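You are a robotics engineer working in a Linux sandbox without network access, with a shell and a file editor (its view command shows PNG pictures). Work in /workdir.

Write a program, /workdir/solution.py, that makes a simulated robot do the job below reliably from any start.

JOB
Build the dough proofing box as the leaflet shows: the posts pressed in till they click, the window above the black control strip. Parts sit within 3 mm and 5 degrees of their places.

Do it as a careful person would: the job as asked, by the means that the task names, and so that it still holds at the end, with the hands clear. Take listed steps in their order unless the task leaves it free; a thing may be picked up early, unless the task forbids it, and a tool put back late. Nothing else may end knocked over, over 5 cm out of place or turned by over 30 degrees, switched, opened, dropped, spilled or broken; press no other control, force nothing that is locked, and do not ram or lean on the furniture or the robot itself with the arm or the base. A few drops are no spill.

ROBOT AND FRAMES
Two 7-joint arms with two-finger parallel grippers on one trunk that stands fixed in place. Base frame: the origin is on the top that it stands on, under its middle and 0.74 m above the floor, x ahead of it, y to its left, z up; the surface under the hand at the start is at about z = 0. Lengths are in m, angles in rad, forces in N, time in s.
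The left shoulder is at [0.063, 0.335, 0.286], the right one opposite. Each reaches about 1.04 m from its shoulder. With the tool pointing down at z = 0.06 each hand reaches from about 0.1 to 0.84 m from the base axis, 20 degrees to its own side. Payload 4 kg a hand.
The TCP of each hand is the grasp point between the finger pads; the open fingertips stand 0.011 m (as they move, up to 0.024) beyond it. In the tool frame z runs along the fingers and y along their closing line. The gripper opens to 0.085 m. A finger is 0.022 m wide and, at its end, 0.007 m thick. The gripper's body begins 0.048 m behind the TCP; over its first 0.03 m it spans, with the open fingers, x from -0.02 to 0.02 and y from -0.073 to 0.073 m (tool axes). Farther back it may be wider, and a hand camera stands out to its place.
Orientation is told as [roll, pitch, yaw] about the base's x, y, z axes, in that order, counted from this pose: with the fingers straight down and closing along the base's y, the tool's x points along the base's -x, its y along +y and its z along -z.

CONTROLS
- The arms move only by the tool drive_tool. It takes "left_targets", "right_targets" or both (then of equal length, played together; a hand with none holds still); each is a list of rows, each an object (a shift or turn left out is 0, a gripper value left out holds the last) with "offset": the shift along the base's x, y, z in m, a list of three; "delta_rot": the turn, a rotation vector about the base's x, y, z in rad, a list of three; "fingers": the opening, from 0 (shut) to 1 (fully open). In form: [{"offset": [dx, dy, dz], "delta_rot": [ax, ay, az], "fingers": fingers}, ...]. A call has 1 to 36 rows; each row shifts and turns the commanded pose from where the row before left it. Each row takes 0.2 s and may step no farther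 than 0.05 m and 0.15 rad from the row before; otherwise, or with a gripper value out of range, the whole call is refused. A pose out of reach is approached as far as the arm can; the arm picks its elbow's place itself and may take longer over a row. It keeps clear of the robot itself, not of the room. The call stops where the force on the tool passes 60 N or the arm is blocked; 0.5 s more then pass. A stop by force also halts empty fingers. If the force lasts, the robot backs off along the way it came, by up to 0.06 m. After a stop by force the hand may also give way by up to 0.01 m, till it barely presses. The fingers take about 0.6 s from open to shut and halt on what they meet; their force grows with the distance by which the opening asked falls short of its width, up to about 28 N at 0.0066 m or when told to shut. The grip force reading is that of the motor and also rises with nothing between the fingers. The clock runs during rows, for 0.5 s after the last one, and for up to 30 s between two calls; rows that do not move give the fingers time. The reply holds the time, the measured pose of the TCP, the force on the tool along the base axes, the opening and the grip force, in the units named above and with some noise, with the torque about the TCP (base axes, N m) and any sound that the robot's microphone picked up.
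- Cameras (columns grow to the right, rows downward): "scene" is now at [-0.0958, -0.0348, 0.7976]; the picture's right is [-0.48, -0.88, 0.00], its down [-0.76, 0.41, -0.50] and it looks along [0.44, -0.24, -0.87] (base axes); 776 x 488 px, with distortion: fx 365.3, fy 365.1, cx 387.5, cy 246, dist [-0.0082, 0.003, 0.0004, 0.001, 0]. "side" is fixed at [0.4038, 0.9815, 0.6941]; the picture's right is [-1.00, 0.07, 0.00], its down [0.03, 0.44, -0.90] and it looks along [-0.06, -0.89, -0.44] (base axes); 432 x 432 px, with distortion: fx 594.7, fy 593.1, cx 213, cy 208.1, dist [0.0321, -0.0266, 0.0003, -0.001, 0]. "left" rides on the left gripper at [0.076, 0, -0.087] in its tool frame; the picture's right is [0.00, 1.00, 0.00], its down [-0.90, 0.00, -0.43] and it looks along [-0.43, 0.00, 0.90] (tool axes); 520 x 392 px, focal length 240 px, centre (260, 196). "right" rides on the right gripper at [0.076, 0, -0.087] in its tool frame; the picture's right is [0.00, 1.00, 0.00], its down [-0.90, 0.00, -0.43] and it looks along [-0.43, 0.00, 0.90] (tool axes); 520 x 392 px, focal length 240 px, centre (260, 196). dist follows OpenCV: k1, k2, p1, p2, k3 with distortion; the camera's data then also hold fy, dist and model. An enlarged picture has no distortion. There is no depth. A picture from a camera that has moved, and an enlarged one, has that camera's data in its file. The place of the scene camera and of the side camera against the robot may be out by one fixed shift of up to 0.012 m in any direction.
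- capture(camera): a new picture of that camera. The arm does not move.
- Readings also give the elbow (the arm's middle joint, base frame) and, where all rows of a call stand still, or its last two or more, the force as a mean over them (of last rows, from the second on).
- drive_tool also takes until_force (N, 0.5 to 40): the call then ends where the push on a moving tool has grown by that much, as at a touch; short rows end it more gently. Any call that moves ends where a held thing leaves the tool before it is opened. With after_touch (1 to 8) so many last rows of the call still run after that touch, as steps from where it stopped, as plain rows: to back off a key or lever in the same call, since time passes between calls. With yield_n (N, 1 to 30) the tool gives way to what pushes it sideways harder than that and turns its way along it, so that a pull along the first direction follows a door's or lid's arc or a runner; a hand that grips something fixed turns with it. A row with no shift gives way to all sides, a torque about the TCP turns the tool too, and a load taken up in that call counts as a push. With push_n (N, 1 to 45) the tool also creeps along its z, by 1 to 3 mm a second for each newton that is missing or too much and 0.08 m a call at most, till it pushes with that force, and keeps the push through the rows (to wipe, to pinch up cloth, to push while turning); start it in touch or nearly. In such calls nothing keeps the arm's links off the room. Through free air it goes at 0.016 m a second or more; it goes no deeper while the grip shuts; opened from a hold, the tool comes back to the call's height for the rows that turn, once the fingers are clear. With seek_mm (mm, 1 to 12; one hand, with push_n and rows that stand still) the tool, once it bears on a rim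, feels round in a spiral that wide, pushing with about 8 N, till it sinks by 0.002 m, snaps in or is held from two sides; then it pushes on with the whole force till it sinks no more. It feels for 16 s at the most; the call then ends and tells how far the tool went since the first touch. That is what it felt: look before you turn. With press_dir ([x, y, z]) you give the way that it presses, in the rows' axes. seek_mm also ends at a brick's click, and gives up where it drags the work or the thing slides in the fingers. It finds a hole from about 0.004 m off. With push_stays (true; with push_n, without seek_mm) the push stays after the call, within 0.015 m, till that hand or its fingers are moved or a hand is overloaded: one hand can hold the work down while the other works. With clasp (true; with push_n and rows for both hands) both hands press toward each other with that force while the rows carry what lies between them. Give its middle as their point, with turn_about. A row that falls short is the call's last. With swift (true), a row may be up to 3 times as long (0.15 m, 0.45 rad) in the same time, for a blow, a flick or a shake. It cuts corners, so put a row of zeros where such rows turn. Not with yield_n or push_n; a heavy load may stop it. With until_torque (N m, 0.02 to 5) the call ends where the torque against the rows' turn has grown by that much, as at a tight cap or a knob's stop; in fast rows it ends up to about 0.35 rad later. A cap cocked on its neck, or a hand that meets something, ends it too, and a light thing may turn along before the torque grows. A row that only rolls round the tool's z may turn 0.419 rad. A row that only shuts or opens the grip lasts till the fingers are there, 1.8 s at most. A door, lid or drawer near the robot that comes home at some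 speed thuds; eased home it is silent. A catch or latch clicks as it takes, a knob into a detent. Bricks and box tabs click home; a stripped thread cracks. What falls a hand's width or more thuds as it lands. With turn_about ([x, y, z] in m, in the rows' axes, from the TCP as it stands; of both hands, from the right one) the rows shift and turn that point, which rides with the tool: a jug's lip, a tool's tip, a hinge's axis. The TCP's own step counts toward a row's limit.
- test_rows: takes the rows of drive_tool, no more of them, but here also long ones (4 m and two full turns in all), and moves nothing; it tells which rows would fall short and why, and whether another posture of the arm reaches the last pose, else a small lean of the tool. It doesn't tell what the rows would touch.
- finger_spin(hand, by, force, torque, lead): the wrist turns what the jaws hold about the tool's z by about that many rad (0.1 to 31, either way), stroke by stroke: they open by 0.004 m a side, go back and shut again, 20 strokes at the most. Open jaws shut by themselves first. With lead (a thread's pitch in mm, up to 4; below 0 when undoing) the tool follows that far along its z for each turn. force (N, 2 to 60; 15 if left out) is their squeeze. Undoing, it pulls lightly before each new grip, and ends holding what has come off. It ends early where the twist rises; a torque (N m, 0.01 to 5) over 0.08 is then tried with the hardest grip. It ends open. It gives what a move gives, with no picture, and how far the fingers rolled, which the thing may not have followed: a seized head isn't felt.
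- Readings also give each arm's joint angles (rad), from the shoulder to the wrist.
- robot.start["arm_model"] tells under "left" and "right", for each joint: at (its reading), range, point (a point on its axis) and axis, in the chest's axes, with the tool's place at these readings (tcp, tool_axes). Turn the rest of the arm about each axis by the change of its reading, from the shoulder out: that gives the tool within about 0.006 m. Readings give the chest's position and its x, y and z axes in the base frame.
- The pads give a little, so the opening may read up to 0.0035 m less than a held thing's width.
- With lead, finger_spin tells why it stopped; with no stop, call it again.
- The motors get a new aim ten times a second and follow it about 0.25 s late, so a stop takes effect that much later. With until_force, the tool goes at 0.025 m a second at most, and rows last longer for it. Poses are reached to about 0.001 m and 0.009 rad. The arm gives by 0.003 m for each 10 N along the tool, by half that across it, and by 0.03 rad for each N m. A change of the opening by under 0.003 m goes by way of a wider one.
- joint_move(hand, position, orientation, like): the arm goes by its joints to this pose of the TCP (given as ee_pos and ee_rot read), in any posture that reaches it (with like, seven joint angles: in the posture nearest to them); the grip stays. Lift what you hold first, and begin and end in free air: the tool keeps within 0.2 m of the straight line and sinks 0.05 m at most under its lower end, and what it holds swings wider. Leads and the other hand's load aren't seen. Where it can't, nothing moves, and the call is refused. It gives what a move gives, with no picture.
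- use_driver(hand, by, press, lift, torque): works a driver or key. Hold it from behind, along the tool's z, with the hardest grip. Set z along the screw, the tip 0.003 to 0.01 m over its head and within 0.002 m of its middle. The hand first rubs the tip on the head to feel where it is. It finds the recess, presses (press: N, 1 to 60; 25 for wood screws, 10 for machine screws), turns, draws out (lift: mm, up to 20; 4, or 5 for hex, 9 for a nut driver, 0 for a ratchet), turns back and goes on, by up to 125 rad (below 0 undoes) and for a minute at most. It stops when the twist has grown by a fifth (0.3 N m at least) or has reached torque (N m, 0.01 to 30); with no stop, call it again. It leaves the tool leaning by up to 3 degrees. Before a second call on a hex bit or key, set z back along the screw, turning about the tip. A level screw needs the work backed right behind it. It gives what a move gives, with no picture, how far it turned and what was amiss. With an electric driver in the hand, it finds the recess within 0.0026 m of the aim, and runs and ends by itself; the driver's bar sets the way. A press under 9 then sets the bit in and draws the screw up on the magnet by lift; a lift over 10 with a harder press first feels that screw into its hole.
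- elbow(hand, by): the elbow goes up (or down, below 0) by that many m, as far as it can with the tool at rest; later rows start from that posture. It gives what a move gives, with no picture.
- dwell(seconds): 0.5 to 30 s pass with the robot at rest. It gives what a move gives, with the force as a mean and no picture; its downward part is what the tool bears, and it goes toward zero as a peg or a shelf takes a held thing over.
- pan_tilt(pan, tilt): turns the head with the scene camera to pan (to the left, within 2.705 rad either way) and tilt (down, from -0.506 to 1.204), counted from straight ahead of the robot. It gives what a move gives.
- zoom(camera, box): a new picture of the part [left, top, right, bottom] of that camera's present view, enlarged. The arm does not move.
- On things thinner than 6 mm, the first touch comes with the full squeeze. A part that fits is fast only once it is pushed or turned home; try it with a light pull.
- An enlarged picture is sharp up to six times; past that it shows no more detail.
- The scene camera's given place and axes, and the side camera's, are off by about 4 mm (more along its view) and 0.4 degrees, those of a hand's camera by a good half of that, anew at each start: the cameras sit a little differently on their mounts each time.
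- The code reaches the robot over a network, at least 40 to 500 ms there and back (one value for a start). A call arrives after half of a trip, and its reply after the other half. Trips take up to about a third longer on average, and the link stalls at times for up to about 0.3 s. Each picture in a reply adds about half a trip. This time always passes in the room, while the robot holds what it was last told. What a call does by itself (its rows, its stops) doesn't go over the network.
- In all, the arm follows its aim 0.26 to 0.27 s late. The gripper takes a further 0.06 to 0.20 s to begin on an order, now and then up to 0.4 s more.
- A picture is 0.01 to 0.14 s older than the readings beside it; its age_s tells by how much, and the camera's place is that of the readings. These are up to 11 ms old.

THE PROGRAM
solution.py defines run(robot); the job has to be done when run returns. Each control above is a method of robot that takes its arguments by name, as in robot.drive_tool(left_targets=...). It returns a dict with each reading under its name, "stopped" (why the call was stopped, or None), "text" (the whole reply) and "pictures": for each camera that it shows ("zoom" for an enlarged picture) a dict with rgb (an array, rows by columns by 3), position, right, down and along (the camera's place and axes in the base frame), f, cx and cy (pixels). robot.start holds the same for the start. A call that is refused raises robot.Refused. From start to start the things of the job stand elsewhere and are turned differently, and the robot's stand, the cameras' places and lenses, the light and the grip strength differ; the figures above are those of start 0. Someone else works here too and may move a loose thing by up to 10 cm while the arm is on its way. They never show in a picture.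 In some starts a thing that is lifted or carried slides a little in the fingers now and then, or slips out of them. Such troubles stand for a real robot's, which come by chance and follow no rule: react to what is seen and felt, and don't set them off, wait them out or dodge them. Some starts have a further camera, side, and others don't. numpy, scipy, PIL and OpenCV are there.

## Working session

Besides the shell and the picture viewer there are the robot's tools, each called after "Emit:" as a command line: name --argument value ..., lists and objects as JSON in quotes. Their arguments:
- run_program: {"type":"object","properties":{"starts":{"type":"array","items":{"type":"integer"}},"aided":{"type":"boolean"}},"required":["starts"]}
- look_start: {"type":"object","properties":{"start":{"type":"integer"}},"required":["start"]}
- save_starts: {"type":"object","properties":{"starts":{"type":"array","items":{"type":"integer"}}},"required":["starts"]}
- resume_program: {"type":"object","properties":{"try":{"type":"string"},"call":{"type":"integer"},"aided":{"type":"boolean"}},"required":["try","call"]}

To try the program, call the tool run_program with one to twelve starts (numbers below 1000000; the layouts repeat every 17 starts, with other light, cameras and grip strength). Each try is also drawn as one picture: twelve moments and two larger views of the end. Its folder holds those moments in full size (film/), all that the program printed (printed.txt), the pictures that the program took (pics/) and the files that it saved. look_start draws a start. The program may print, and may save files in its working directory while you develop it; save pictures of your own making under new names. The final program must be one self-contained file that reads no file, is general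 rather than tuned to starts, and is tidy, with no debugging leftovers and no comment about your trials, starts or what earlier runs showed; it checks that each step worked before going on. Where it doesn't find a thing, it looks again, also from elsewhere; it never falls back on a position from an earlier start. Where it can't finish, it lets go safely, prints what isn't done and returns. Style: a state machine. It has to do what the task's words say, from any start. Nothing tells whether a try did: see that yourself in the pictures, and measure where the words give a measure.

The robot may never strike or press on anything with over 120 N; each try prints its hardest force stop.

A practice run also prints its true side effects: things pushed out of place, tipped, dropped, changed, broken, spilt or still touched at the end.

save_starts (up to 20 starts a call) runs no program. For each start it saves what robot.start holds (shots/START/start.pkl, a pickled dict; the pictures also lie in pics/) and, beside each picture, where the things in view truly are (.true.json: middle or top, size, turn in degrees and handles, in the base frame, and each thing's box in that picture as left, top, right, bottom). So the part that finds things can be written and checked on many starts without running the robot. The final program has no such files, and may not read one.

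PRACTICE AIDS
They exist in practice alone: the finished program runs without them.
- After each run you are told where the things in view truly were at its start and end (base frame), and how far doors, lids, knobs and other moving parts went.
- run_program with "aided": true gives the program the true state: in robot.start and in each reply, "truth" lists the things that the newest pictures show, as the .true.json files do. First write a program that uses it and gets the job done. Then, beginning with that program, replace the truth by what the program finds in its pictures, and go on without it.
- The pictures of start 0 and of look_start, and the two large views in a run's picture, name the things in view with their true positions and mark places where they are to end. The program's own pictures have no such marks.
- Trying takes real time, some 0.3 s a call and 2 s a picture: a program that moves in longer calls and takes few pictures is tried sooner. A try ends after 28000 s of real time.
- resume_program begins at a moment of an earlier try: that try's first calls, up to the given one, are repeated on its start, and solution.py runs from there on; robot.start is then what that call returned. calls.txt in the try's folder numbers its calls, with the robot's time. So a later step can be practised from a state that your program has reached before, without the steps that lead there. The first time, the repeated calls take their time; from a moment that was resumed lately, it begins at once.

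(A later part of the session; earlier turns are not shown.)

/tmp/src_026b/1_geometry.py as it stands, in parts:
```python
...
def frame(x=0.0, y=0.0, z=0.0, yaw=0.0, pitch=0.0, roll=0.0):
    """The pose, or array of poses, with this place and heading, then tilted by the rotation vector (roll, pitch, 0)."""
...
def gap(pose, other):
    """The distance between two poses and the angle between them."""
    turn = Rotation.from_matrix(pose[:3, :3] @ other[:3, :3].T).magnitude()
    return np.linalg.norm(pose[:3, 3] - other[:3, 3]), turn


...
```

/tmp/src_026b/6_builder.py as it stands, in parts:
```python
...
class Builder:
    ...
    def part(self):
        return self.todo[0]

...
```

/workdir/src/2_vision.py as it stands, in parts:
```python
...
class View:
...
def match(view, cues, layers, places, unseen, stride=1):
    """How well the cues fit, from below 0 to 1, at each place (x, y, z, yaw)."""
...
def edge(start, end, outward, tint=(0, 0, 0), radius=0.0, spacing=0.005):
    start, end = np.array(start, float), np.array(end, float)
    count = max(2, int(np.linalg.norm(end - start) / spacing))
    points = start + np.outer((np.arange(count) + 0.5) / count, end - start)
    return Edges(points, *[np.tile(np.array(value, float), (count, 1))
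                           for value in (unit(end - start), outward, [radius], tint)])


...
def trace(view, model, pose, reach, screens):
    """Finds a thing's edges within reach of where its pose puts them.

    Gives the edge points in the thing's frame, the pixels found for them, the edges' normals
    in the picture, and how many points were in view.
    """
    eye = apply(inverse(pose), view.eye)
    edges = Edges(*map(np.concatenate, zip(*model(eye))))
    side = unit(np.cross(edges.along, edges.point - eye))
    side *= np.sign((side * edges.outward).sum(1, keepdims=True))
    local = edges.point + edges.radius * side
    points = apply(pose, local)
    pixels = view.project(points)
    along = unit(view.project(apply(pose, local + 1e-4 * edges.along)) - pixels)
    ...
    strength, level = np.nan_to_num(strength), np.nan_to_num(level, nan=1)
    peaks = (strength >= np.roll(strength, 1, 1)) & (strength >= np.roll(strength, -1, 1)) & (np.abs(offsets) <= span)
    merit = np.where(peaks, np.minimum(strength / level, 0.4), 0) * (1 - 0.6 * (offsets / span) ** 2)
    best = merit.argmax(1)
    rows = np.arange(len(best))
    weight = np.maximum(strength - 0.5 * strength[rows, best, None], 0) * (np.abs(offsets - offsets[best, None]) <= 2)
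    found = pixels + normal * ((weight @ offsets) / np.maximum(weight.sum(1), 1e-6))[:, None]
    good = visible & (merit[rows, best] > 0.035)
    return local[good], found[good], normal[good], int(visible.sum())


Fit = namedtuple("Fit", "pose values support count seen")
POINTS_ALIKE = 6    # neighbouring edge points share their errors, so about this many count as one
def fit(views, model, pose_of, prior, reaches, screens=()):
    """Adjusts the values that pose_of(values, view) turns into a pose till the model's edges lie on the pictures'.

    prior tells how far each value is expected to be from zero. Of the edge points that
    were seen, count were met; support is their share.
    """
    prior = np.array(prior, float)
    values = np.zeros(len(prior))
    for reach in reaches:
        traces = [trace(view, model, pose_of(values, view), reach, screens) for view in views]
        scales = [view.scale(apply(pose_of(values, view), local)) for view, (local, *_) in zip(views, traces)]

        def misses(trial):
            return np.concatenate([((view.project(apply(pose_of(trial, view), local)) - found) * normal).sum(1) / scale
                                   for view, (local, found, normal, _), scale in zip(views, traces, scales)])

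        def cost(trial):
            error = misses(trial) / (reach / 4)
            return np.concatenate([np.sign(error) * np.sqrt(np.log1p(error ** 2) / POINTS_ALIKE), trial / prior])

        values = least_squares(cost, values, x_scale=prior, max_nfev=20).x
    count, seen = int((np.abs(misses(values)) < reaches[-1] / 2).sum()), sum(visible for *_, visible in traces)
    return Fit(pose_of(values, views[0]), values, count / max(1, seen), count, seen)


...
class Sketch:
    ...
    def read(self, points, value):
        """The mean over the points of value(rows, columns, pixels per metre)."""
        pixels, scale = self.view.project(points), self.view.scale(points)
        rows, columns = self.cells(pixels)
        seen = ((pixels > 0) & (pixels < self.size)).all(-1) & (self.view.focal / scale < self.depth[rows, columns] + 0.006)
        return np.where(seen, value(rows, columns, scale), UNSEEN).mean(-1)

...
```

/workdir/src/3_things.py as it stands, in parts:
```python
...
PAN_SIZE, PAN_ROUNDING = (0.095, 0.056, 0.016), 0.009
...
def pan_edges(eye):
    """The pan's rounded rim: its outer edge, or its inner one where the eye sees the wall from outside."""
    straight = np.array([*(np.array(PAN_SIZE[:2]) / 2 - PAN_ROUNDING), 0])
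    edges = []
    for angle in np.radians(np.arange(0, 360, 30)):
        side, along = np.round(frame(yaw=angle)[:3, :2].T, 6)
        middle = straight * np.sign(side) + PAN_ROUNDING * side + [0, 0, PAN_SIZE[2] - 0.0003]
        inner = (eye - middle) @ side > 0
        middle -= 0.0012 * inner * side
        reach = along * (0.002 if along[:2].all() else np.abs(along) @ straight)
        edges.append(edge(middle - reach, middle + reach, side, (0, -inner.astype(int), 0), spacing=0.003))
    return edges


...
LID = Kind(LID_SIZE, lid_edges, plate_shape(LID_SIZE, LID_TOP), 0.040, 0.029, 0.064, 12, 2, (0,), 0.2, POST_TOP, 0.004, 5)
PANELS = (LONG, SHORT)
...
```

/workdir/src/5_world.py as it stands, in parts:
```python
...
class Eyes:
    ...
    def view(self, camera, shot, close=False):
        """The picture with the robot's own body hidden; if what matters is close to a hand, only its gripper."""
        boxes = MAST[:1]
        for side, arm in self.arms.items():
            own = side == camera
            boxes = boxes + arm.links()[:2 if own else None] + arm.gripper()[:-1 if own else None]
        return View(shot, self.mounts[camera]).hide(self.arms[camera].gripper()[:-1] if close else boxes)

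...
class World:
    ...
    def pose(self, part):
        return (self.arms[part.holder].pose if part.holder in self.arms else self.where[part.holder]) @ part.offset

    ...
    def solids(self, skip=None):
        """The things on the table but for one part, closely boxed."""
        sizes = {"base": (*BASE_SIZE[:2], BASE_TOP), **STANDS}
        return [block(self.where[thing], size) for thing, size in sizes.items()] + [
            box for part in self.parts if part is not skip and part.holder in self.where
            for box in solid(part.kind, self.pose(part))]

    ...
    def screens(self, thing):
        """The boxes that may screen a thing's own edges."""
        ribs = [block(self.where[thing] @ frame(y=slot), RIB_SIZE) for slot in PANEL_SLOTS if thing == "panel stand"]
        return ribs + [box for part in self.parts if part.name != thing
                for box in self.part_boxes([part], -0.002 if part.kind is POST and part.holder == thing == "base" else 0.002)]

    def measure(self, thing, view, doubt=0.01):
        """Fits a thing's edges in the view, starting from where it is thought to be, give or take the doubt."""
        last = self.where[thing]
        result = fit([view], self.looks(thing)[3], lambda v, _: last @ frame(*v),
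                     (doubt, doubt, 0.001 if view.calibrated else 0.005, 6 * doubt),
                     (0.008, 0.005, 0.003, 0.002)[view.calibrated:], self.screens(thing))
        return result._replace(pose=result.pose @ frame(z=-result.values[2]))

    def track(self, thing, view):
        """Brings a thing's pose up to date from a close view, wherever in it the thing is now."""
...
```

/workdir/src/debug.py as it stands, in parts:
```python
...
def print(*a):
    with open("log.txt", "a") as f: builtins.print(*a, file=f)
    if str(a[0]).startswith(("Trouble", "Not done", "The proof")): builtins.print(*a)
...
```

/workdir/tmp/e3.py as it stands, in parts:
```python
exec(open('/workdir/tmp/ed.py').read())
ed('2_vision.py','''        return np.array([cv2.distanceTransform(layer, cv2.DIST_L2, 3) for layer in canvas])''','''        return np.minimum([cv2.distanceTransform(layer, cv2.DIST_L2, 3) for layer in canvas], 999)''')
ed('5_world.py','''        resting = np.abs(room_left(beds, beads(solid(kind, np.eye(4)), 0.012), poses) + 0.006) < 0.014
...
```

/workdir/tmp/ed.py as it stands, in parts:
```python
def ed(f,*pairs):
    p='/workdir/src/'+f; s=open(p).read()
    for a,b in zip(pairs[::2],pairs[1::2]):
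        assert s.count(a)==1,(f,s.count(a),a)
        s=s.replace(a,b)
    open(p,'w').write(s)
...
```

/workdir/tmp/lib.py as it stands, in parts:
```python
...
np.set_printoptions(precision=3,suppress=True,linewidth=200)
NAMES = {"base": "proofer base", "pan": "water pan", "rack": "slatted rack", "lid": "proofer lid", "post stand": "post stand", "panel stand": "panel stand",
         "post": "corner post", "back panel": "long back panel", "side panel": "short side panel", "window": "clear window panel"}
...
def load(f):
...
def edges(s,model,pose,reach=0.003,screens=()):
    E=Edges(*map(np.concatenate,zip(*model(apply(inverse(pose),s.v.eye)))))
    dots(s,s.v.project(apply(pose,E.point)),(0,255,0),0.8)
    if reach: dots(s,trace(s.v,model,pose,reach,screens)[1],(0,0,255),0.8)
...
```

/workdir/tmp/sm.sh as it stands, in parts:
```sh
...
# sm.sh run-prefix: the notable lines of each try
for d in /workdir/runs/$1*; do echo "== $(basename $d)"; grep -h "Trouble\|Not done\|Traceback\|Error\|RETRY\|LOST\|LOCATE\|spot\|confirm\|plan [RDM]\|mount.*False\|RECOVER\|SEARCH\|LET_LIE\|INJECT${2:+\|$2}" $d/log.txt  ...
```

View /workdir/tmp/a.png

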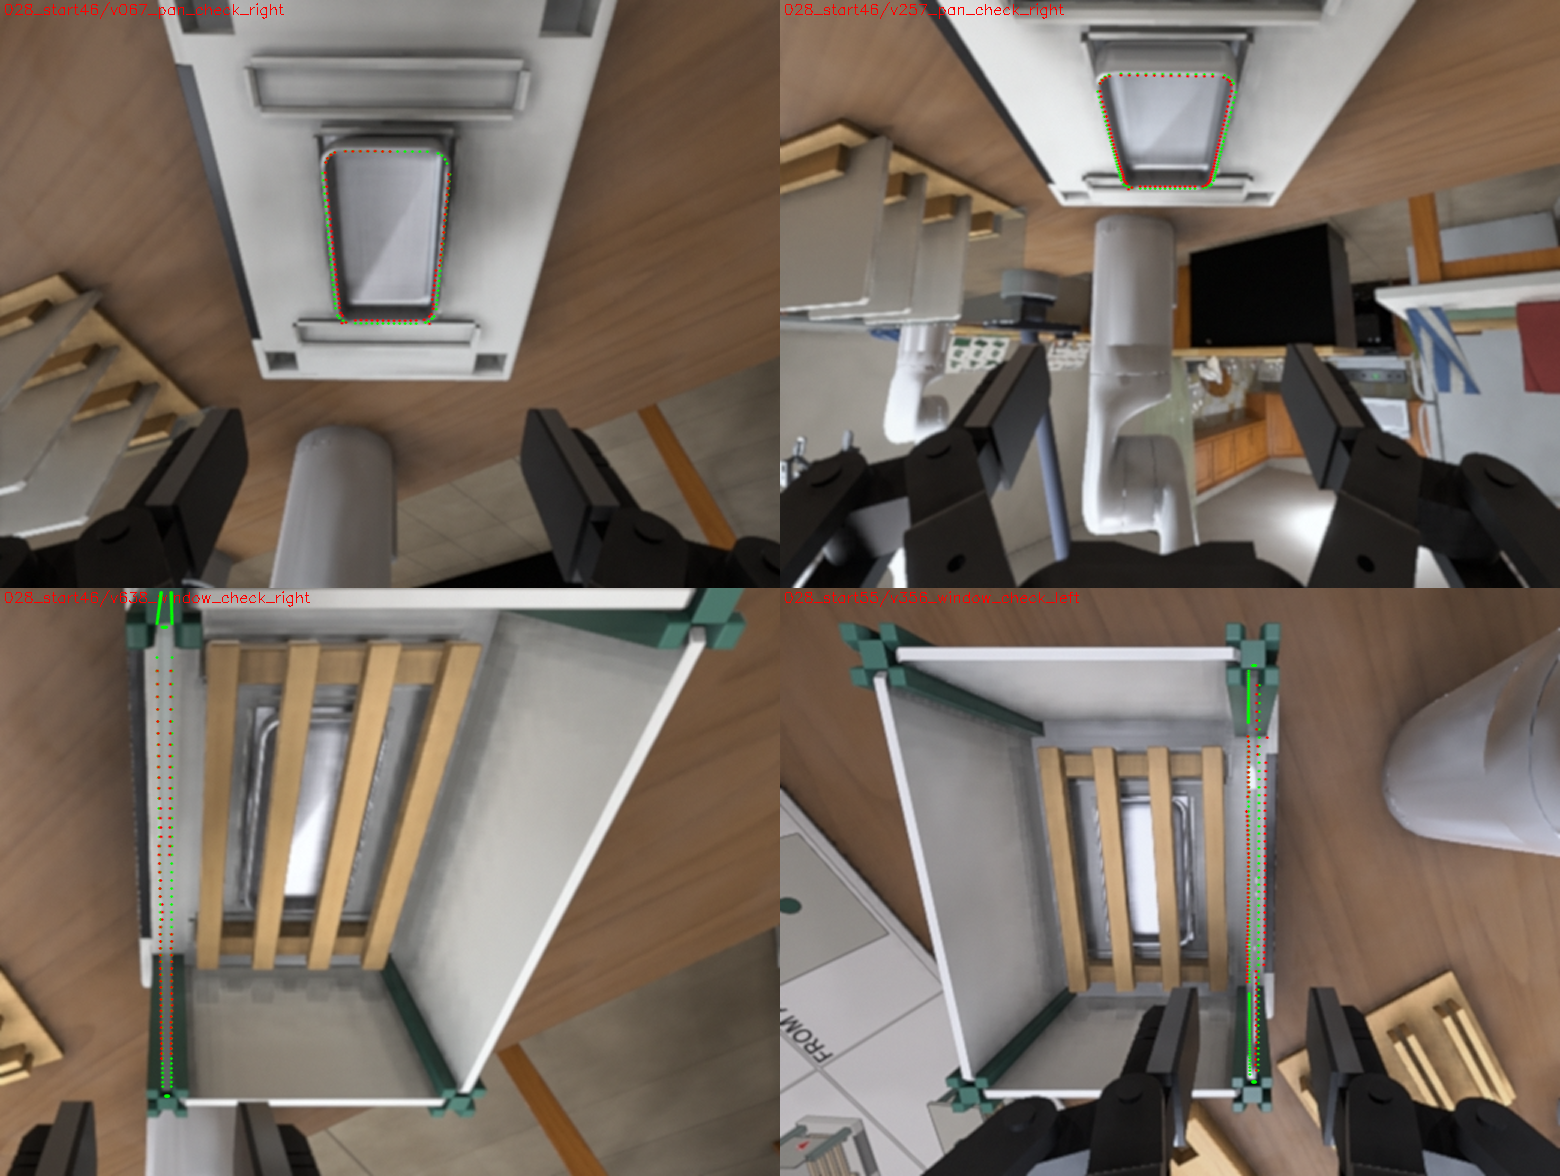

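```bash
cd /workdir && for s in 35 46 55 36 44 54; do echo == $s; awk '/SEAT window/{p=1} /RELEASE window/{p=0} p' runs/028_start$s/log.txt | sed -e 's/stopped in row [0-9]* (\(left\|right\) hand): //; s/the force on the tool changed by as\( m[uch]*\)\?/TOUCH/; s/ real=[0-9]*//; s/(0\.[0-9]* -\?0\.[0-9]* /(/' | grep -v "ALIGN\|measure" | cut -c1-150 | tail -9; done; grep -il "window" runs/028_start35/*; tail -30 runs/028_start46/printed.txt | cut -c1-200
```

```text
== 35
      #351 r (0.1875 y126.8 p-0.2) F [0.3, 0.3, -2.5] T [0.06, -0.03, 0.03] op 0.0039  
      #352 r (0.1569 y126.5 p-0.4) F [1.1, 0.4, -0.6] T [-0.04, -0.04, 0.11] op 0.0039  
      #353 r (0.1479 y126.5 p-0.3) F [0.1, 0.7, 0.4] T [-0.01, 0.01, 0.1] op 0.0039 TOUCH 
    over seat 7.3 False
#353 t=658 PRESS window
      #354 r (0.1478 y126.4 p-0.3) F [0.4, -0.2, 0.1] T [0.02, 0.0, -0.02] op 0.0039 TOUCH 
      #355 r (0.1471 y126.4 p-0.2) F [-3.8, -5.4, 22.3] T [-0.14, 0.16, 0.07] op 0.0039  
      #356 r (0.1298 y126.6 p-0.3) F [-4.5, -3.9, 22.7] T [-0.16, 0.21, 0.07] op 0.0039  
    over seat -10.8 False
== 46
      #630 r (0.1901 y-39.4 p17.3) F [0.4, 0.2, -0.3] T [0.06, -0.02, 0.03] op 0.0042  
      #631 r (0.1591 y-39.4 p17.3) F [0.1, -0.4, -1.1] T [0.01, -0.03, 0.04] op 0.0042  
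      #632 r (0.1424 y-39.5 p17.2) F [0.4, 0.5, 0.6] T [-0.03, -0.04, 0.05] op 0.0042 TOUCH 
    over seat 0.1 False
#632 t=1273 PRESS window
      #633 r (0.1424 y-39.4 p17.3) F [-0.9, 1.3, 1.8] T [-0.05, -0.09, -0.02] op 0.0042 TOUCH 
      #634 r (0.1424 y-39.4 p17.2) F [-0.1, 0.3, 0.4] T [-0.02, -0.01, 0.0] op 0.0042 TOUCH 
      #635 r (0.1423 y-39.4 p17.4) F [-0.8, 1.3, 1.7] T [0.1, 0.07, 0.01] op 0.0042 TOUCH 
    over seat -0.0 False
== 55
      #348 l (0.1871 y-113.6 p-8.5) F [1.4, 2.1, -0.1] T [0.15, -0.12, 0.03] op 0.004  
      #349 l (0.1585 y-113.6 p-8.5) F [3.6, 1.9, 1.3] T [0.15, -0.12, -0.02] op 0.004  
      #350 l (0.1402 y-113.6 p-8.6) F [2.6, 6.0, 8.2] T [0.34, -0.16, -0.03] op 0.004  
    over seat 0.0 False
#350 t=623 PRESS window
      #351 l (0.1403 y-113.7 p-8.6) F [0.1, 2.3, 0.0] T [0.03, -0.04, -0.01] op 0.004 TOUCH 
      #352 l (0.1402 y-113.7 p-8.6) F [-0.6, 8.0, 17.3] T [0.38, 0.08, -0.06] op 0.004  
      #353 l (0.1401 y-113.7 p-8.7) F [-2.8, 17.2, 39.5] T [0.69, 0.15, 0.01] op 0.004  
    over seat -0.0 False
== 36
      #318 l (0.1872 y1.3 p-0.0) F [-0.9, 3.5, 0.3] T [0.12, 0.03, 0.04] op 0.004  
      #319 l (0.1562 y1.4 p-0.0) F [0.4, 4.2, 0.7] T [0.14, 0.06, -0.01] op 0.004  
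      #320 l (0.1396 y1.4 p-0.0) F [0.8, 3.9, 1.2] T [0.15, 0.04, 0.02] op 0.004 TOUCH 
    over seat 0.2 False
#320 t=603 PRESS window
      #321 l (0.1396 y1.4 p-0.0) F [0.1, 6.1, -0.1] T [0.15, -0.02, 0.03] op 0.004 TOUCH 
      #322 l (0.1397 y1.4 p0.0) F [1.3, 6.0, 1.0] T [0.01, -0.02, -0.02] op 0.004 TOUCH 
      #323 l (0.1396 y1.4 p0.0) F [-0.9, 2.4, 2.8] T [0.04, -0.09, -0.03] op 0.004 TOUCH 
    over seat 0.2 False
== 44
      #322 r (0.1877 y15.5 p-0.1) F [-0.1, 0.5, -1.0] T [0.01, -0.02, -0.03] op 0.0041  
      #323 r (0.1576 y15.1 p0.2) F [0.3, 0.9, -2.1] T [0.01, 0.05, 0.04] op 0.0041  
      #324 r (0.1407 y15.3 p0.2) F [-1.0, -0.1, 0.6] T [0.04, -0.08, 0.02] op 0.0041 TOUCH 
    over seat 0.3 False
#324 t=587 PRESS window
      #325 r (0.1407 y15.3 p0.3) F [0.4, 0.1, 1.4] T [0.05, 0.02, 0.04] op 0.0041 TOUCH 
      #326 r (0.1407 y15.3 p0.3) F [-0.5, 0.9, 1.3] T [-0.01, -0.12, 0.05] op 0.0041 TOUCH 
      #327 r (0.1347 y15.3 p-0.1) F [-4.9, 3.5, 32.5] T [0.09, 0.1, 0.04] op 0.0041  
    over seat -5.7 False
== 54
      #416 r (0.1871 y8.2 p-0.3) F [0.3, 0.1, -0.9] T [0.01, 0.02, 0.01] op 0.004  
      #417 r (0.1568 y8.2 p-0.3) F [-0.4, 1.1, -0.7] T [0.01, 0.01, 0.01] op 0.004  
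      #418 r (0.1401 y8.2 p-0.2) F [-1.0, 0.0, 0.5] T [-0.01, -0.09, 0.05] op 0.004 TOUCH 
    over seat 0.1 False
#418 t=808 PRESS window
      #419 r (0.1401 y8.2 p-0.2) F [0.1, -0.1, 1.0] T [-0.01, -0.08, -0.02] op 0.004 TOUCH 
      #420 r (0.1401 y8.2 p-0.2) F [-0.2, -0.7, 2.0] T [-0.04, 0.05, 0.01] op 0.004 TOUCH 
      #421 r (0.1387 y8.2 p-0.4) F [-6.9, -7.8, 35.7] T [-0.26, 0.12, -0.02] op 0.004  
    over seat -1.3 False
runs/028_start35/log.txt
runs/028_start35/solution.py
runs/028_start35/v005_pan_survey_scene.pkl
runs/028_start35/v006_pan_survey_scene.pkl
runs/028_start35/v009_pan_calibrate_left.pkl
runs/028_start35/v013_pan_calibrate_left.pkl
runs/028_start35/v016_pan_calibrate_left.pkl
runs/028_start35/v019_pan_calibrate_left.pkl
runs/028_start35/v022_pan_calibrate_left.pkl
runs/028_start35/v028_pan_calibrate_right.pkl
runs/028_start35/v031_pan_calibrate_right.pkl
runs/028_start35/v034_pan_calibrate_right.pkl
runs/028_start35/v037_pan_calibrate_right.pkl
runs/028_start35/v040_pan_calibrate_right.pkl
runs/028_start35/v042_pan_approach_right.pkl
runs/028_start35/v044_pan_approach_right.pkl
runs/028_start35/v055_pan_locate_right.pkl
runs/028_start35/v058_pan_locate_right.pkl
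runs/028_start35/v061_pan_locate_right.pkl
runs/028_start35/v065_pan_locate_right.pkl
runs/028_start35/v068_pan_locate_right.pkl
runs/028_start35/v071_pan_locate_right.pkl
runs/028_start35/v074_pan_locate_right.pkl
runs/028_start35/v078_pan_locate_right.pkl
runs/028_start35/v081_pan_locate_right.pkl
runs/028_start35/v085_pan_locate_right.pkl
runs/028_start35/v087_pan_approach_right.pkl
runs/028_start35/v089_pan_approach_right.pkl
runs/028_start35/v097_pan_lift_right.pkl
runs/028_start35/v099_pan_align_right.pkl
runs/028_start35/v100_pan_align_right.pkl
runs/028_start35/v107_pan_check_right.pkl
runs/028_start35/v109_rack_approach_right.pkl
runs/028_start35/v111_rack_approach_right.pkl
runs/028_start35/v119_rack_lift_right.pkl
runs/028_start35/v121_rack_align_right.pkl
runs/028_start35/v122_rack_align_right.pkl
runs/028_start35/v132_rack_check_right.pkl
runs/028_start35/v135_post1_approach_right.pkl
runs/028_start35/v137_post1_approach_right.pkl
runs/028_start35/v145_post1_lift_right.pkl
runs/028_start35/v147_post1_align_right.pkl
runs/028_start35/v148_post1_align_right.pkl
runs/028_start35/v154_post1_check_right.pkl
runs/028_start35/v159_post2_approach_left.pkl
runs/028_start35/v161_post2_approach_left.pkl
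runs/028_start35/v169_post2_lift_left.pkl
runs/028_start35/v171_post2_align_left.pkl
runs/028_start35/v172_post2_align_left.pkl
runs/028_start35/v182_post2_check_left.pkl
runs/028_start35/v184_post3_approach_left.pkl
runs/028_start35/v186_post3_approach_left.pkl
runs/028_start35/v194_post3_lift_left.pkl
runs/028_start35/v196_post3_align_left.pkl
runs/028_start35/v197_post3_align_left.pkl
runs/028_start35/v207_post3_check_left.pkl
runs/028_start35/v209_post4_approach_left.pkl
runs/028_start35/v211_post4_approach_left.pkl
runs/028_start35/v219_post4_lift_left.pkl
runs/028_start35/v221_post4_align_left.pkl
runs/028_start35/v222_post4_align_left.pkl
runs/028_start35/v232_post4_check_left.pkl
runs/028_start35/v234_backpanel_approach_left.pkl
runs/028_start35/v236_backpanel_approach_left.pkl
runs/028_start35/v244_backpanel_lift_left.pkl
runs/028_start35/v246_backpanel_align_left.pkl
runs/028_start35/v247_backpanel_align_left.pkl
runs/028_start35/v263_backpanel_check_left.pkl
runs/028_start35/v268_sidepanel1_approach_right.pkl
runs/028_start35/v270_sidepanel1_approach_right.pkl
runs/028_start35/v278_sidepanel1_lift_right.pkl
runs/028_start35/v280_sidepanel1_align_right.pkl
runs/028_start35/v281_sidepanel1_align_right.pkl
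runs/028_start35/v297_sidepanel1_check_right.pkl
runs/028_start35/v299_sidepanel2_approach_right.pkl
runs/028_start35/v301_sidepanel2_approach_right.pkl
runs/028_start35/v309_sidepanel2_lift_right.pkl
runs/028_start35/v311_sidepanel2_align_right.pkl
runs/028_start35/v312_sidepanel2_align_right.pkl
runs/028_start35/v328_sidepanel2_check_right.pkl
runs/028_start35/v330_window_approach_right.pkl
runs/028_start35/v332_window_approach_right.pkl
runs/028_start35/v340_window_lift_right.pkl
runs/028_start35/v342_window_align_right.pkl
runs/028_start35/v343_window_align_right.pkl
runs/028_start35/v359_window_check_right.pkl
runs/028_start35/v361_lid_approach_right.pkl
runs/028_start35/v363_lid_approach_right.pkl
runs/028_start35/v366_lid_approach_right.pkl
runs/028_start35/v368_lid_approach_right.pkl
runs/028_start35/v376_lid_lift_right.pkl
runs/028_start35/v380_lid_recover_left.pkl
runs/028_start35/v387_lid_recover_left.pkl
runs/028_start35/v395_lid_recover_left.pkl
runs/028_start35/v399_lid_align_right.pkl
runs/028_start35/v403_lid_seat_right.pkl
runs/028_start35/v405_lid_align_right.pkl
runs/028_start35/v409_lid_seat_right.pkl
runs/028_start35/v411_lid_align_right.pkl
runs/028_start35/v415_lid_seat_right.pkl
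runs/028_start35/v417_lid_align_right.pkl
runs/028_start35/v421_lid_seat_right.pkl
runs/028_start35/v423_lid_align_right.pkl
runs/028_start35/v427_lid_seat_right.pkl
runs/028_start35/v429_lid_align_right.pkl
runs/028_start35/v433_lid_seat_right.pkl
runs/028_start35/v438_lid_recover_left.pkl
Trouble: the post 1 has left the fingers
The proofing box is built.grep: runs/028_start35/film: Is a directory
grep: runs/028_start35/pics: Is a directory
```

```bash
cd /workdir && python3 - <<'E'
import glob,re,collections
S=collections.Counter()
for d in sorted(glob.glob('runs/02[78]*')):
    st=''; last=None; row=[]
    for l in open(d+'/log.txt'):
        m=re.match(r'#\d+ t=\S+ real=\S+ (\w+) (.*)',l)
        if m:
            st=m.group(1); part=m.group(2).rstrip(' 1234')
        m=re.match(r'\s+over seat (\S+) (\w+)',l)
        if m and ('panel' in part or part=='window'): row.append(part[0]+st[0].lower()+m.group(1)+('*' if m.group(2)=='True' else ''))
    print(d[-2:],' '.join(row))
E
```

```text
41 bs5.1 bp5.1 ss0.3 sp0.3 ss5.5 sp5.6 ws0.3 wp0.3
35 bs0.5 bp-34.4 ss-0.0 sp-35.5 ss0.2 sp-19.9 ws7.3 wp-10.8
36 bs-0.1 bp-0.2 ss0.2 sp0.1 ss0.2 sp-0.2 ws0.2 wp0.2
38 bs-0.1 bp-0.1 ss0.0 sp0.0 ss0.2 sp-0.2 ws0.2 wp-0.2
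43 bs-0.2 bp-0.2 ss-0.2 sp-0.2 ss0.2 sp0.1 ws-0.0 wp0.0
44 bs0.2 bp-6.5 ss0.2 sp-4.7 ss-0.0 sp-7.4 ws0.3 wp-5.7
45 bs16.4 bp16.2 ss0.2 sp0.1 ss0.3 sp-0.6 ws0.1 wp-0.1
46 bs0.1 bp-0.4 ss0.1 sp0.1 ss6.9 sp6.5 ws0.1 wp-0.0
47 bs-0.4 bp-5.5 ss0.3 sp-6.0 ss0.4 sp-14.7 ws4.9 wp-8.2
49 bs-0.0 bp-5.7 ss0.1 sp-0.1 ss112.6 ss0.1 sp-2.1 ws0.0 wp-5.2
54 bs-0.1 bp-3.1 ss-0.0 sp-3.9 ss3.6 sp2.9 ws111.7 ws113.1 ws0.1 wp-1.3
55 bs0.1 bp0.1 ss4.5 sp4.3 ss-0.1 sp-0.1 ws112.1 ws113.7 ws0.0 wp-0.0
56 
```

```bash
cd /workdir && python3 - <<'E'
import glob,re,collections,os
S=collections.Counter()
for d in sorted(glob.glob('runs/0*')):
    if not os.path.exists(d+'/log.txt'): continue
    st=part=''
    for l in open(d+'/log.txt'):
        m=re.match(r'#\d+ t=\S+ (?:real=\S+ )?(\w+) (.*)',l)
        if m: st=m.group(1); part=m.group(2).rstrip(' 1234')
        if 'snap' in l: S[part,st]+=1
        if 'snap' in l and 'post' not in part and S[part,st]<3: print(d,part,st,l[:200])
print(S)
E
ls runs/028_start44 | grep -v "^[vs][0-9]"; tail -5 runs/028_start44/calls.txt; ls start0 start0/pics
```

```text
runs/010_start15 back panel SEAT       #237 l (0.4149 -0.0905 0.1406 y-71.4 p0.3) F [-0.6, -0.1, 1.3] op 0.0039 stopped in row 8 (left hand): the force on the tool changed by as much [('heard', 'snap')]

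runs/010_start15 back panel SEAT     over seat 0.2 ['snap']

runs/010_start15 side panel SEAT       #313 l (0.3778 -0.2012 0.1404 y18.6 p-0.1) F [0.8, 0.8, 0.9] op 0.004 stopped in row 6 (left hand): the force on the tool changed by as much [('heard', 'snap')]

runs/010_start15 side panel SEAT     over seat 0.2 ['snap']

Counter({('post', 'SEAT'): 273, ('post', 'PRESS'): 100, ('back panel', 'SEAT'): 2, ('side panel', 'SEAT'): 2})
calls.txt
film
film.png
log.txt
pics
printed.txt
solution.py
353 636.3 s drive_tool
354 637.5 s drive_tool
355 640.8 s drive_tool
356 640.8 s zoom
357 644.0 s drive_tool
start0:
pics

start0/pics:
000_left.json
000_left.png
000_right.json
000_right.png
000_scene.json
000_scene.png
000_side.json
000_side.png
```

```bash
cd /workdir && grep "over seat\|SEAT\|PRESS" runs/010_start15/log.txt | sed 's/ real=[0-9]*//' | cut -c1-60 | paste - - | head -24; ls -d runs/0* | tr '\n' ' ' | sed 's/runs\///g; s/_start/:/g' | cut -c1-900
```

```text
#37 t=81 SEAT pan	    over seat -0.1 []
#62 t=123 SEAT rack	    over seat -0.5 []
#87 t=158 SEAT post 1	    over seat -1.5 ['snap']
#112 t=196 SEAT post 2	    over seat 33.1 []
#124 t=212 SEAT post 2	    over seat -4.3 []
#182 t=309 SEAT post 3	    over seat -1.5 ['snap']
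#207 t=347 SEAT post 4	    over seat -3.9 []
#232 t=383 SEAT back panel	    over seat 0.2 ['snap']
#260 t=428 SEAT side panel 1	    over seat 134.8 []
#269 t=438 SEAT side panel 1	    over seat 134.5 []
#280 t=451 SEAT side panel 1	    over seat 0.0 []
#308 t=496 SEAT side panel 2	    over seat 0.2 ['snap']
#336 t=541 SEAT window	    over seat 135.3 []
#347 t=553 SEAT window	    over seat 0.4 []
#374 t=597 SEAT lid	    over seat -1.0 []
002:0 004:1 005:5 006:5 008:3 008:5 008:8 009:15 009:3 009:5 009:9 010:15 010:3 010:5 010:9 011:0 011:1 011:10 011:12 011:2 011:3 011:4 011:5 011:6 011:7 011:8 011:9 012:34 012:35 012:36 012:38 012:40 012:41 012:43 012:44 012:45 012:46 012:47 012:48 013:34 013:36 013:38 013:43 013:44 013:49 013:50 013:52 013:53 013:54 013:55 013:56 014:53 015:55 016:52 017:52 018:52 019:52 020:52 021:52 022:52 023:52 024:52 025:52 026:52 027:41 028:35 028:36 028:38 028:43 028:44 028:45 028:46 028:47 028:49 028:54 028:55 028:56 
```

```bash
cd /workdir && cp -r src /tmp/src_028 && python3 - <<'E'
exec(open('tmp/ed.py').read())
ed('2_vision.py',
'''    in the picture, and how many points were in view.
''','''    in the picture, and the thing's axis that each edge point runs along: of those found, and of all in view.
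''',
'''    return local[good], found[good], normal[good], int(visible.sum())
''','''    ways = np.abs(edges.along).argmax(1)
    return local[good], found[good], normal[good], ways[good], ways[visible]
''',
'"pose values support count seen"','"pose values support weakest count seen"',
'''    were seen, count were met; support is their share.
''','''    were seen, count were met; support is their share, weakest the least share along any one axis.
''',
'for view, (local, found, normal, _), scale in','for view, (local, found, normal, *_), scale in',
'''    count, seen = int((np.abs(misses(values)) < reaches[-1] / 2).sum()), sum(visible for *_, visible in traces)
    return Fit(pose_of(values, views[0]), values, count / max(1, seen), count, seen)
''','''    traced, visible = (np.concatenate(ways) for ways in list(zip(*traces))[3:])
    met, seen = (np.bincount(ways, minlength=3) for ways in (traced[np.abs(misses(values)) < reaches[-1] / 2], visible))
    return Fit(pose_of(values, views[0]), values, met.sum() / max(1, seen.sum()), np.min((met + 1) / (seen + 1)), met.sum(), seen.sum())
''')
E
cat > tmp/e2.py <<'E'
exec(open('/workdir/tmp/lib.py').read())
from multiprocessing import Pool
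import collections
def one(f):
    s=load(f); w=s.w; th=s.part.holder
    if th not in w.where: return
    l=w.where[th]; ok=w.track(th,s.v); r=w.measure(th,s.v)
    return th,round(r.weakest,2),round(r.support,2),int(r.count),ok,f.split('start')[1][:7],round(gap(l,w.where[th])[0]*1e3,1),round(gap(l,w.where[th])[1],3)
F=sorted(glob.glob('/workdir/runs/02[78]*/v*_approach_*.pkl'))
R=[r for r in Pool(8).map(one,F) if r]
for th in {r[0] for r in R}:
    v=sorted(r[1:] for r in R if r[0]==th); print(th,len(v),[float(x[0]) for x in v[::len(v)//6]]); print('   ',*[(float(a),float(b),c,bool(d),e) for a,b,c,d,e,*_ in v[:4]])
    print('    shifts',np.percentile([x[5] for x in v],[50,75,90,97]),np.percentile([x[6] for x in v],[50,75,90,97]))
E
nproc; OMP_NUM_THREADS=1 python3 tmp/e2.py
```

```text
2
lid 28 [1.0, 1.0, 1.0, 1.0, 1.0, 1.0, 1.0]
    (1.0, 1.0, 77, True, '35/v368') (1.0, 1.0, 79, True, '35/v366') (1.0, 1.0, 81, True, '47/v417') (1.0, 1.0, 94, True, '49/v467')
    shifts [ 1.25   5.7   11.36  29.466] [0.001 0.005 0.007 0.012]
post stand 96 [0.67, 1.0, 1.0, 1.0, 1.0, 1.0]
    (0.67, 0.99, 81, True, '38/v124') (0.67, 0.99, 81, True, '43/v121') (0.67, 0.99, 81, True, '49/v252') (0.79, 0.97, 90, True, '36/v120')
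    shifts [ 0.5    1.325  3.35  12.26 ] [0.    0.001 0.006 0.048]
rack 30 [0.08, 1.0, 1.0, 1.0, 1.0, 1.0]
    (0.08, 0.88, 154, True, '56/v071') (0.99, 0.99, 190, True, '55/v074') (1.0, 1.0, 178, True, '35/v111') (1.0, 1.0, 180, True, '36/v069')
    shifts [ 0.45   6.9   15.31  21.428] [0.001 0.006 0.019 0.028]
pan 30 [0.86, 0.94, 0.97, 1.0, 1.0, 1.0]
    (0.86, 0.91, 82, True, '38/v048') (0.91, 0.97, 87, True, '41/v045') (0.91, 0.97, 87, True, '44/v046') (0.94, 0.98, 88, True, '45/v049')
    shifts [ 0.45   2.725  6.38  14.916] [0.003 0.01  0.017 0.023]
panel stand 96 [0.78, 1.0, 1.0, 1.0, 1.0, 1.0]
    (0.78, 0.87, 54, True, '47/v235') (0.79, 0.88, 52, True, '35/v234') (0.87, 0.93, 54, True, '35/v330') (0.87, 0.93, 54, True, '45/v300')
    shifts [ 0.4    1.     3.15  10.805] [0.001 0.003 0.007 0.02 ]
```

```bash
cd /workdir && grep -h "confirm" runs/02[78]*/log.txt | head -0; for d in runs/028_start{35,46,54,47}; do grep "confirm\|LOCATE" $d/log.txt | awk -v d=$d '/LOCATE/{p=$5} /confirm/{print d,p,$1,$3,$4}' ; done | grep pan | tr '\n' ';'; cat > tmp/e3.py <<'E'
exec(open('/workdir/tmp/lib.py').read())
def mk(inset,tin):
  def pe(eye):
    straight = np.array([*(np.array(PAN_SIZE[:2]) / 2 - PAN_ROUNDING), 0]); edges = []
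    for angle in np.radians(np.arange(0, 360, 30)):
        side, along = np.round(frame(yaw=angle)[:3, :2].T, 6)
        middle = straight * np.sign(side) + PAN_ROUNDING * side + [0, 0, PAN_SIZE[2] - 0.0003]
        inner = (eye - middle) @ side > 0
        middle -= (tin if inner else inset) * side
        reach = along * (0.002 if along[:2].all() else np.abs(along) @ straight)
        edges.append(edge(middle - reach, middle + reach, side, (0, -inner.astype(int), 0), spacing=0.003))
    return edges
  return pe
import re
sets=[]
for d in sorted(glob.glob('/workdir/runs/028*')):
    part=None
    for l in open(d+'/log.txt'):
        if 'LOCATE' in l: part=l.split()[4]
        m=re.match(r'\s+#(\d+) confirm (\w+) \S+ \((\S+) (\S+) (\S+) y(\S+)',l)
        if m and part=='pan' and m.group(2)=='True':
            F=[f for f in sorted(glob.glob(d+'/v*locate*')) if int(f.split('/v')[1][:3])<=int(m.group(1))][-5:]
            S=[load(f) for f in F]; t=[t for t in S[-1].T if t['name']=='water pan'][0]
            sets.append((d[-2:]+':'+m.group(1),S,frame(*t['centre'][:2],t['centre'][2]-0.008,np.radians(t['yaw'])),t['tilt']))
C=[load(f) for f in sorted(glob.glob('/workdir/runs/02[78]*/v*_pan_check*'))]
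for a in [(0,0.0012),(0.0006,0.0012),(0.0006,0.0016),(0.001,0.0018)]:
    pe=mk(*a); out=[]
    for n,S,p,t in sets:
        if t>1: continue
        r=fit([s.v for s in S],pe,lambda v,_: p@frame(*v),(0.005,0.005,0.005,0.1,0.1,0.1),(0.004,0.002,0.001),S[0].w.solids(S[0].part))
        out.append('%s z%.0f dz%.1f %.2f'%(n,p[2,3]*1e3,r.values[2]*1e3,r.support))
    print(a,out)
    for reaches in [(0.005,0.003,0.0015),(0.005,0.003)]:
        R=[fit([s.v],pe,lambda v,_: s.w.pose(s.part)@frame(*v),(0.003,0.003,0.0005,0.03),reaches,s.w.screens('pan')) for s in C]
        print('   ',np.sort([r.support for r in R])[:6].round(2),np.sort([r.weakest for r in R])[:4].round(2),np.sort([np.hypot(*r.values[:2])*1e3 for r in R])[-4:].round(1))
E
python3 tmp/e3.py
```

```text
runs/028_start35 pan #85 True 0.87/390;runs/028_start46 pan #113 True 0.62/279;runs/028_start46 pan #184 True 0.67/303;runs/028_start46 pan #237 True 0.61/273;runs/028_start46 pan #288 True 0.61/275;runs/028_start46 pan #326 True 0.56/251;runs/028_start54 pan #88 True 0.63/285;runs/028_start47 pan #78 True 0.95/428;Traceback (most recent call last):
  File "/workdir/tmp/e3.py", line 23, in <module>
    S=[load(f) for f in F]; t=[t for t in S[-1].T if t['name']=='water pan'][0]
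       ~~~~^^^
  File "<string>", line 17, in load
TypeError: 'list' object is not callable
```

```bash
cd /workdir && sed -i 's/S=\[load(f) for f in F\]; t=\[t for t in S\[-1\]/Q=[load(f) for f in F]; t=[t for t in Q[-1]/; s/m.group(1),S,frame/m.group(1),Q,frame/; s/for n,S,p,t in sets/for n,Q,p,t in sets/; s/for s in S\]/for s in Q]/; s/S\[0\]/Q[0]/g' tmp/e3.py && python3 tmp/e3.py
```

```text
(0, 0.0012) ['35:85 z0 dz-1.2 0.91', '46:113 z34 dz-3.9 0.71', '46:184 z34 dz-3.4 0.70', '46:237 z34 dz-3.5 0.62', '46:288 z34 dz-3.5 0.66', '46:326 z34 dz-3.9 0.64', '47:78 z0 dz-1.2 0.96', '49:84 z0 dz-1.6 0.89']
    [0.49 0.61 0.7  0.71 0.73 0.76] [0.42 0.48 0.52 0.55] [1.4 1.6 2.2 2.3]
    [0.66 0.67 0.74 0.79 0.79 0.84] [0.54 0.54 0.58 0.67] [1.2 1.3 1.8 2. ]
(0.0006, 0.0012) ['35:85 z0 dz0.1 0.96', '46:113 z34 dz-2.7 0.77', '46:184 z34 dz-2.5 0.72', '46:237 z34 dz-2.4 0.79', '46:288 z34 dz-2.4 0.81', '46:326 z34 dz-2.8 0.77', '47:78 z0 dz-0.1 0.96', '49:84 z0 dz-0.6 0.94']
    [0.54 0.57 0.57 0.62 0.66 0.8 ] [0.45 0.54 0.54 0.55] [1.4 1.4 1.5 1.8]
    [0.76 0.79 0.87 0.91 0.92 0.92] [0.64 0.76 0.85 0.86] [1.2 1.3 1.3 1.4]
(0.0006, 0.0016) ['35:85 z0 dz-0.4 0.92', '46:113 z34 dz-2.8 0.63', '46:184 z34 dz-2.7 0.76', '46:237 z34 dz-2.6 0.86', '46:288 z34 dz-2.7 0.76', '46:326 z34 dz-2.9 0.77', '47:78 z0 dz-0.7 0.86', '49:84 z0 dz-0.7 0.84']
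    [0.57 0.59 0.61 0.63 0.71 0.82] [0.56 0.56 0.58 0.61] [1.1 1.3 1.5 1.7]
    [0.78 0.8  0.91 0.91 0.91 0.92] [0.68 0.79 0.86 0.86] [1.  1.1 1.3 1.7]
(0.001, 0.0018) ['35:85 z0 dz0.1 0.88', '46:113 z34 dz-1.8 0.76', '46:184 z34 dz-1.8 0.74', '46:237 z34 dz-1.6 0.82', '46:288 z34 dz-1.6 0.76', '46:326 z34 dz-1.9 0.80', '47:78 z0 dz-0.3 0.80', '49:84 z0 dz0.1 0.79']
    [0.72 0.8  0.8  0.89 0.89 0.89] [0.59 0.7  0.7  0.85] [1.2 1.2 1.2 1.9]
    [0.81 0.92 0.92 0.94 0.97 0.98] [0.79 0.88 0.88 0.92] [1.1 1.1 1.2 1.8]
```

```bash
cd /workdir && python3 - <<'E'
exec(open('tmp/ed.py').read())
ed('3_things.py','middle -= 0.0012 * inner * side','middle -= (0.0016 if inner else 0.0008) * side')
E
cat > tmp/e4.py <<'E'
exec(open('/workdir/tmp/lib.py').read())
from multiprocessing import Pool
def one(f):
    s=load(f); w=s.w; part=s.part
    if not s.d['close'] or part.kind in PANELS: return
    hand=s.b.arms[part.holder].pose; pose=w.pose(part); out=[]
    for yaw,roll in ((1e-5,1e-5),(0.005,0.005)):
        prior=(0.001,0.0003,0.002,0.05 if part.kind is LID else yaw,0.005,roll)
        fits=[fit([s.v],part.kind.edges,lambda v,_: frame(z=-drop)@hand@frame(*v)@part.offset,prior,(0.003,0.0015,0.0008)) for drop in (0,0.004,0.008)]
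        r=max(fits,key=lambda r:r.support-6*gap(r.pose,pose)[0]); out.append((round(r.support,2),round(r.weakest,2),r.pose[:3,3]))
    return part.name[:4],out[0][0],out[1][0],out[1][1],round(np.linalg.norm((out[0][2]-out[1][2])[:2])*1e3,1),f.split('start')[1][:7]
F=sorted(glob.glob('/workdir/runs/02[78]*/v*_lift_*.pkl')+glob.glob('/workdir/runs/02[78]*/v*_align_*.pkl'))
F=[f for f in F if not('start56' in f and 'rack' in f and 'v078' not in f or 'start35' in f and 'lid' in f)]
R=[r for r in Pool(2).map(one,F) if r]
for th in {r[0] for r in R}:
    v=sorted(r[1:] for r in R if r[0]==th); print(th,len(v),*[np.percentile([x[k] for x in v],[3,10,50,90]).round(2) for k in range(4)]); print('   ',*[tuple(map(str,x)) for x in v[:4]]); print('   ',*[tuple(map(str,x)) for x in sorted(v,key=lambda x:x[2])[:4]])
E
OMP_NUM_THREADS=1 python3 tmp/e4.py | tr -d "'"
```

```text
rack 26 [0.66 0.8  0.92 0.99] [0.7  0.82 0.96 1.  ] [0.31 0.46 0.88 1.  ] [0.  0.  0.1 0.2]
    (0.64, 0.66, 0.38, 0.8, 38/v081) (0.67, 0.72, 0.38, 0.2, 55/v082) (0.78, 0.79, 0.62, 0.1, 46/v361) (0.83, 0.94, 0.69, 0.1, 55/v085)
    (0.88, 0.89, 0.11, 0.1, 56/v078) (0.64, 0.66, 0.38, 0.8, 38/v081) (0.67, 0.72, 0.38, 0.2, 55/v082) (0.85, 0.84, 0.54, 0.2, 38/v084)
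lid 23 [0.3  0.75 0.97 1.  ] [0.29 0.92 1.   1.  ] [0.13 0.67 1.   1.  ] [0.   0.02 0.1  0.4 ]
    (0.0, 0.0, 0.02, 0.0, 47/v425) (0.45, 0.44, 0.18, 0.0, 43/v332) (0.74, 0.94, 0.88, 0.6, 54/v441) (0.77, 1.0, 1.0, 0.6, 54/v439)
    (0.0, 0.0, 0.02, 0.0, 47/v425) (0.45, 0.44, 0.18, 0.0, 43/v332) (0.9, 0.91, 0.62, 0.4, 49/v524) (0.74, 0.94, 0.88, 0.6, 54/v441)
post 98 [0.55 0.76 0.89 0.99] [0.72 0.79 0.9  0.99] [0.51 0.59 0.85 0.98] [0.   0.   0.15 0.4 ]
    (0.34, 0.9, 0.84, 2.2, 38/v191) (0.37, 0.79, 0.69, 1.4, 38/v135) (0.38, 0.94, 0.91, 1.5, 38/v109) (0.57, 0.96, 0.93, 0.9, 55/v134)
    (0.66, 0.63, 0.33, 0.0, 35/v194) (0.67, 0.69, 0.37, 0.0, 54/v172) (0.73, 0.74, 0.41, 0.6, 45/v136) (0.77, 0.8, 0.52, 0.2, 55/v159)
pan 31 [0.46 0.49 0.86 0.95] [0.44 0.49 0.86 0.95] [0.35 0.4  0.79 0.91] [0.  0.  0.  0.1]
    (0.41, 0.37, 0.36, 0.0, 46/v334) (0.47, 0.45, 0.4, 0.0, 46/v248) (0.47, 0.49, 0.44, 0.0, 46/v245) (0.49, 0.47, 0.4, 0.0, 46/v337)
    (0.62, 0.6, 0.29, 0.5, 54/v099) (0.41, 0.37, 0.36, 0.0, 46/v334) (0.66, 0.7, 0.36, 0.1, 38/v059) (0.47, 0.45, 0.4, 0.0, 46/v248)
```

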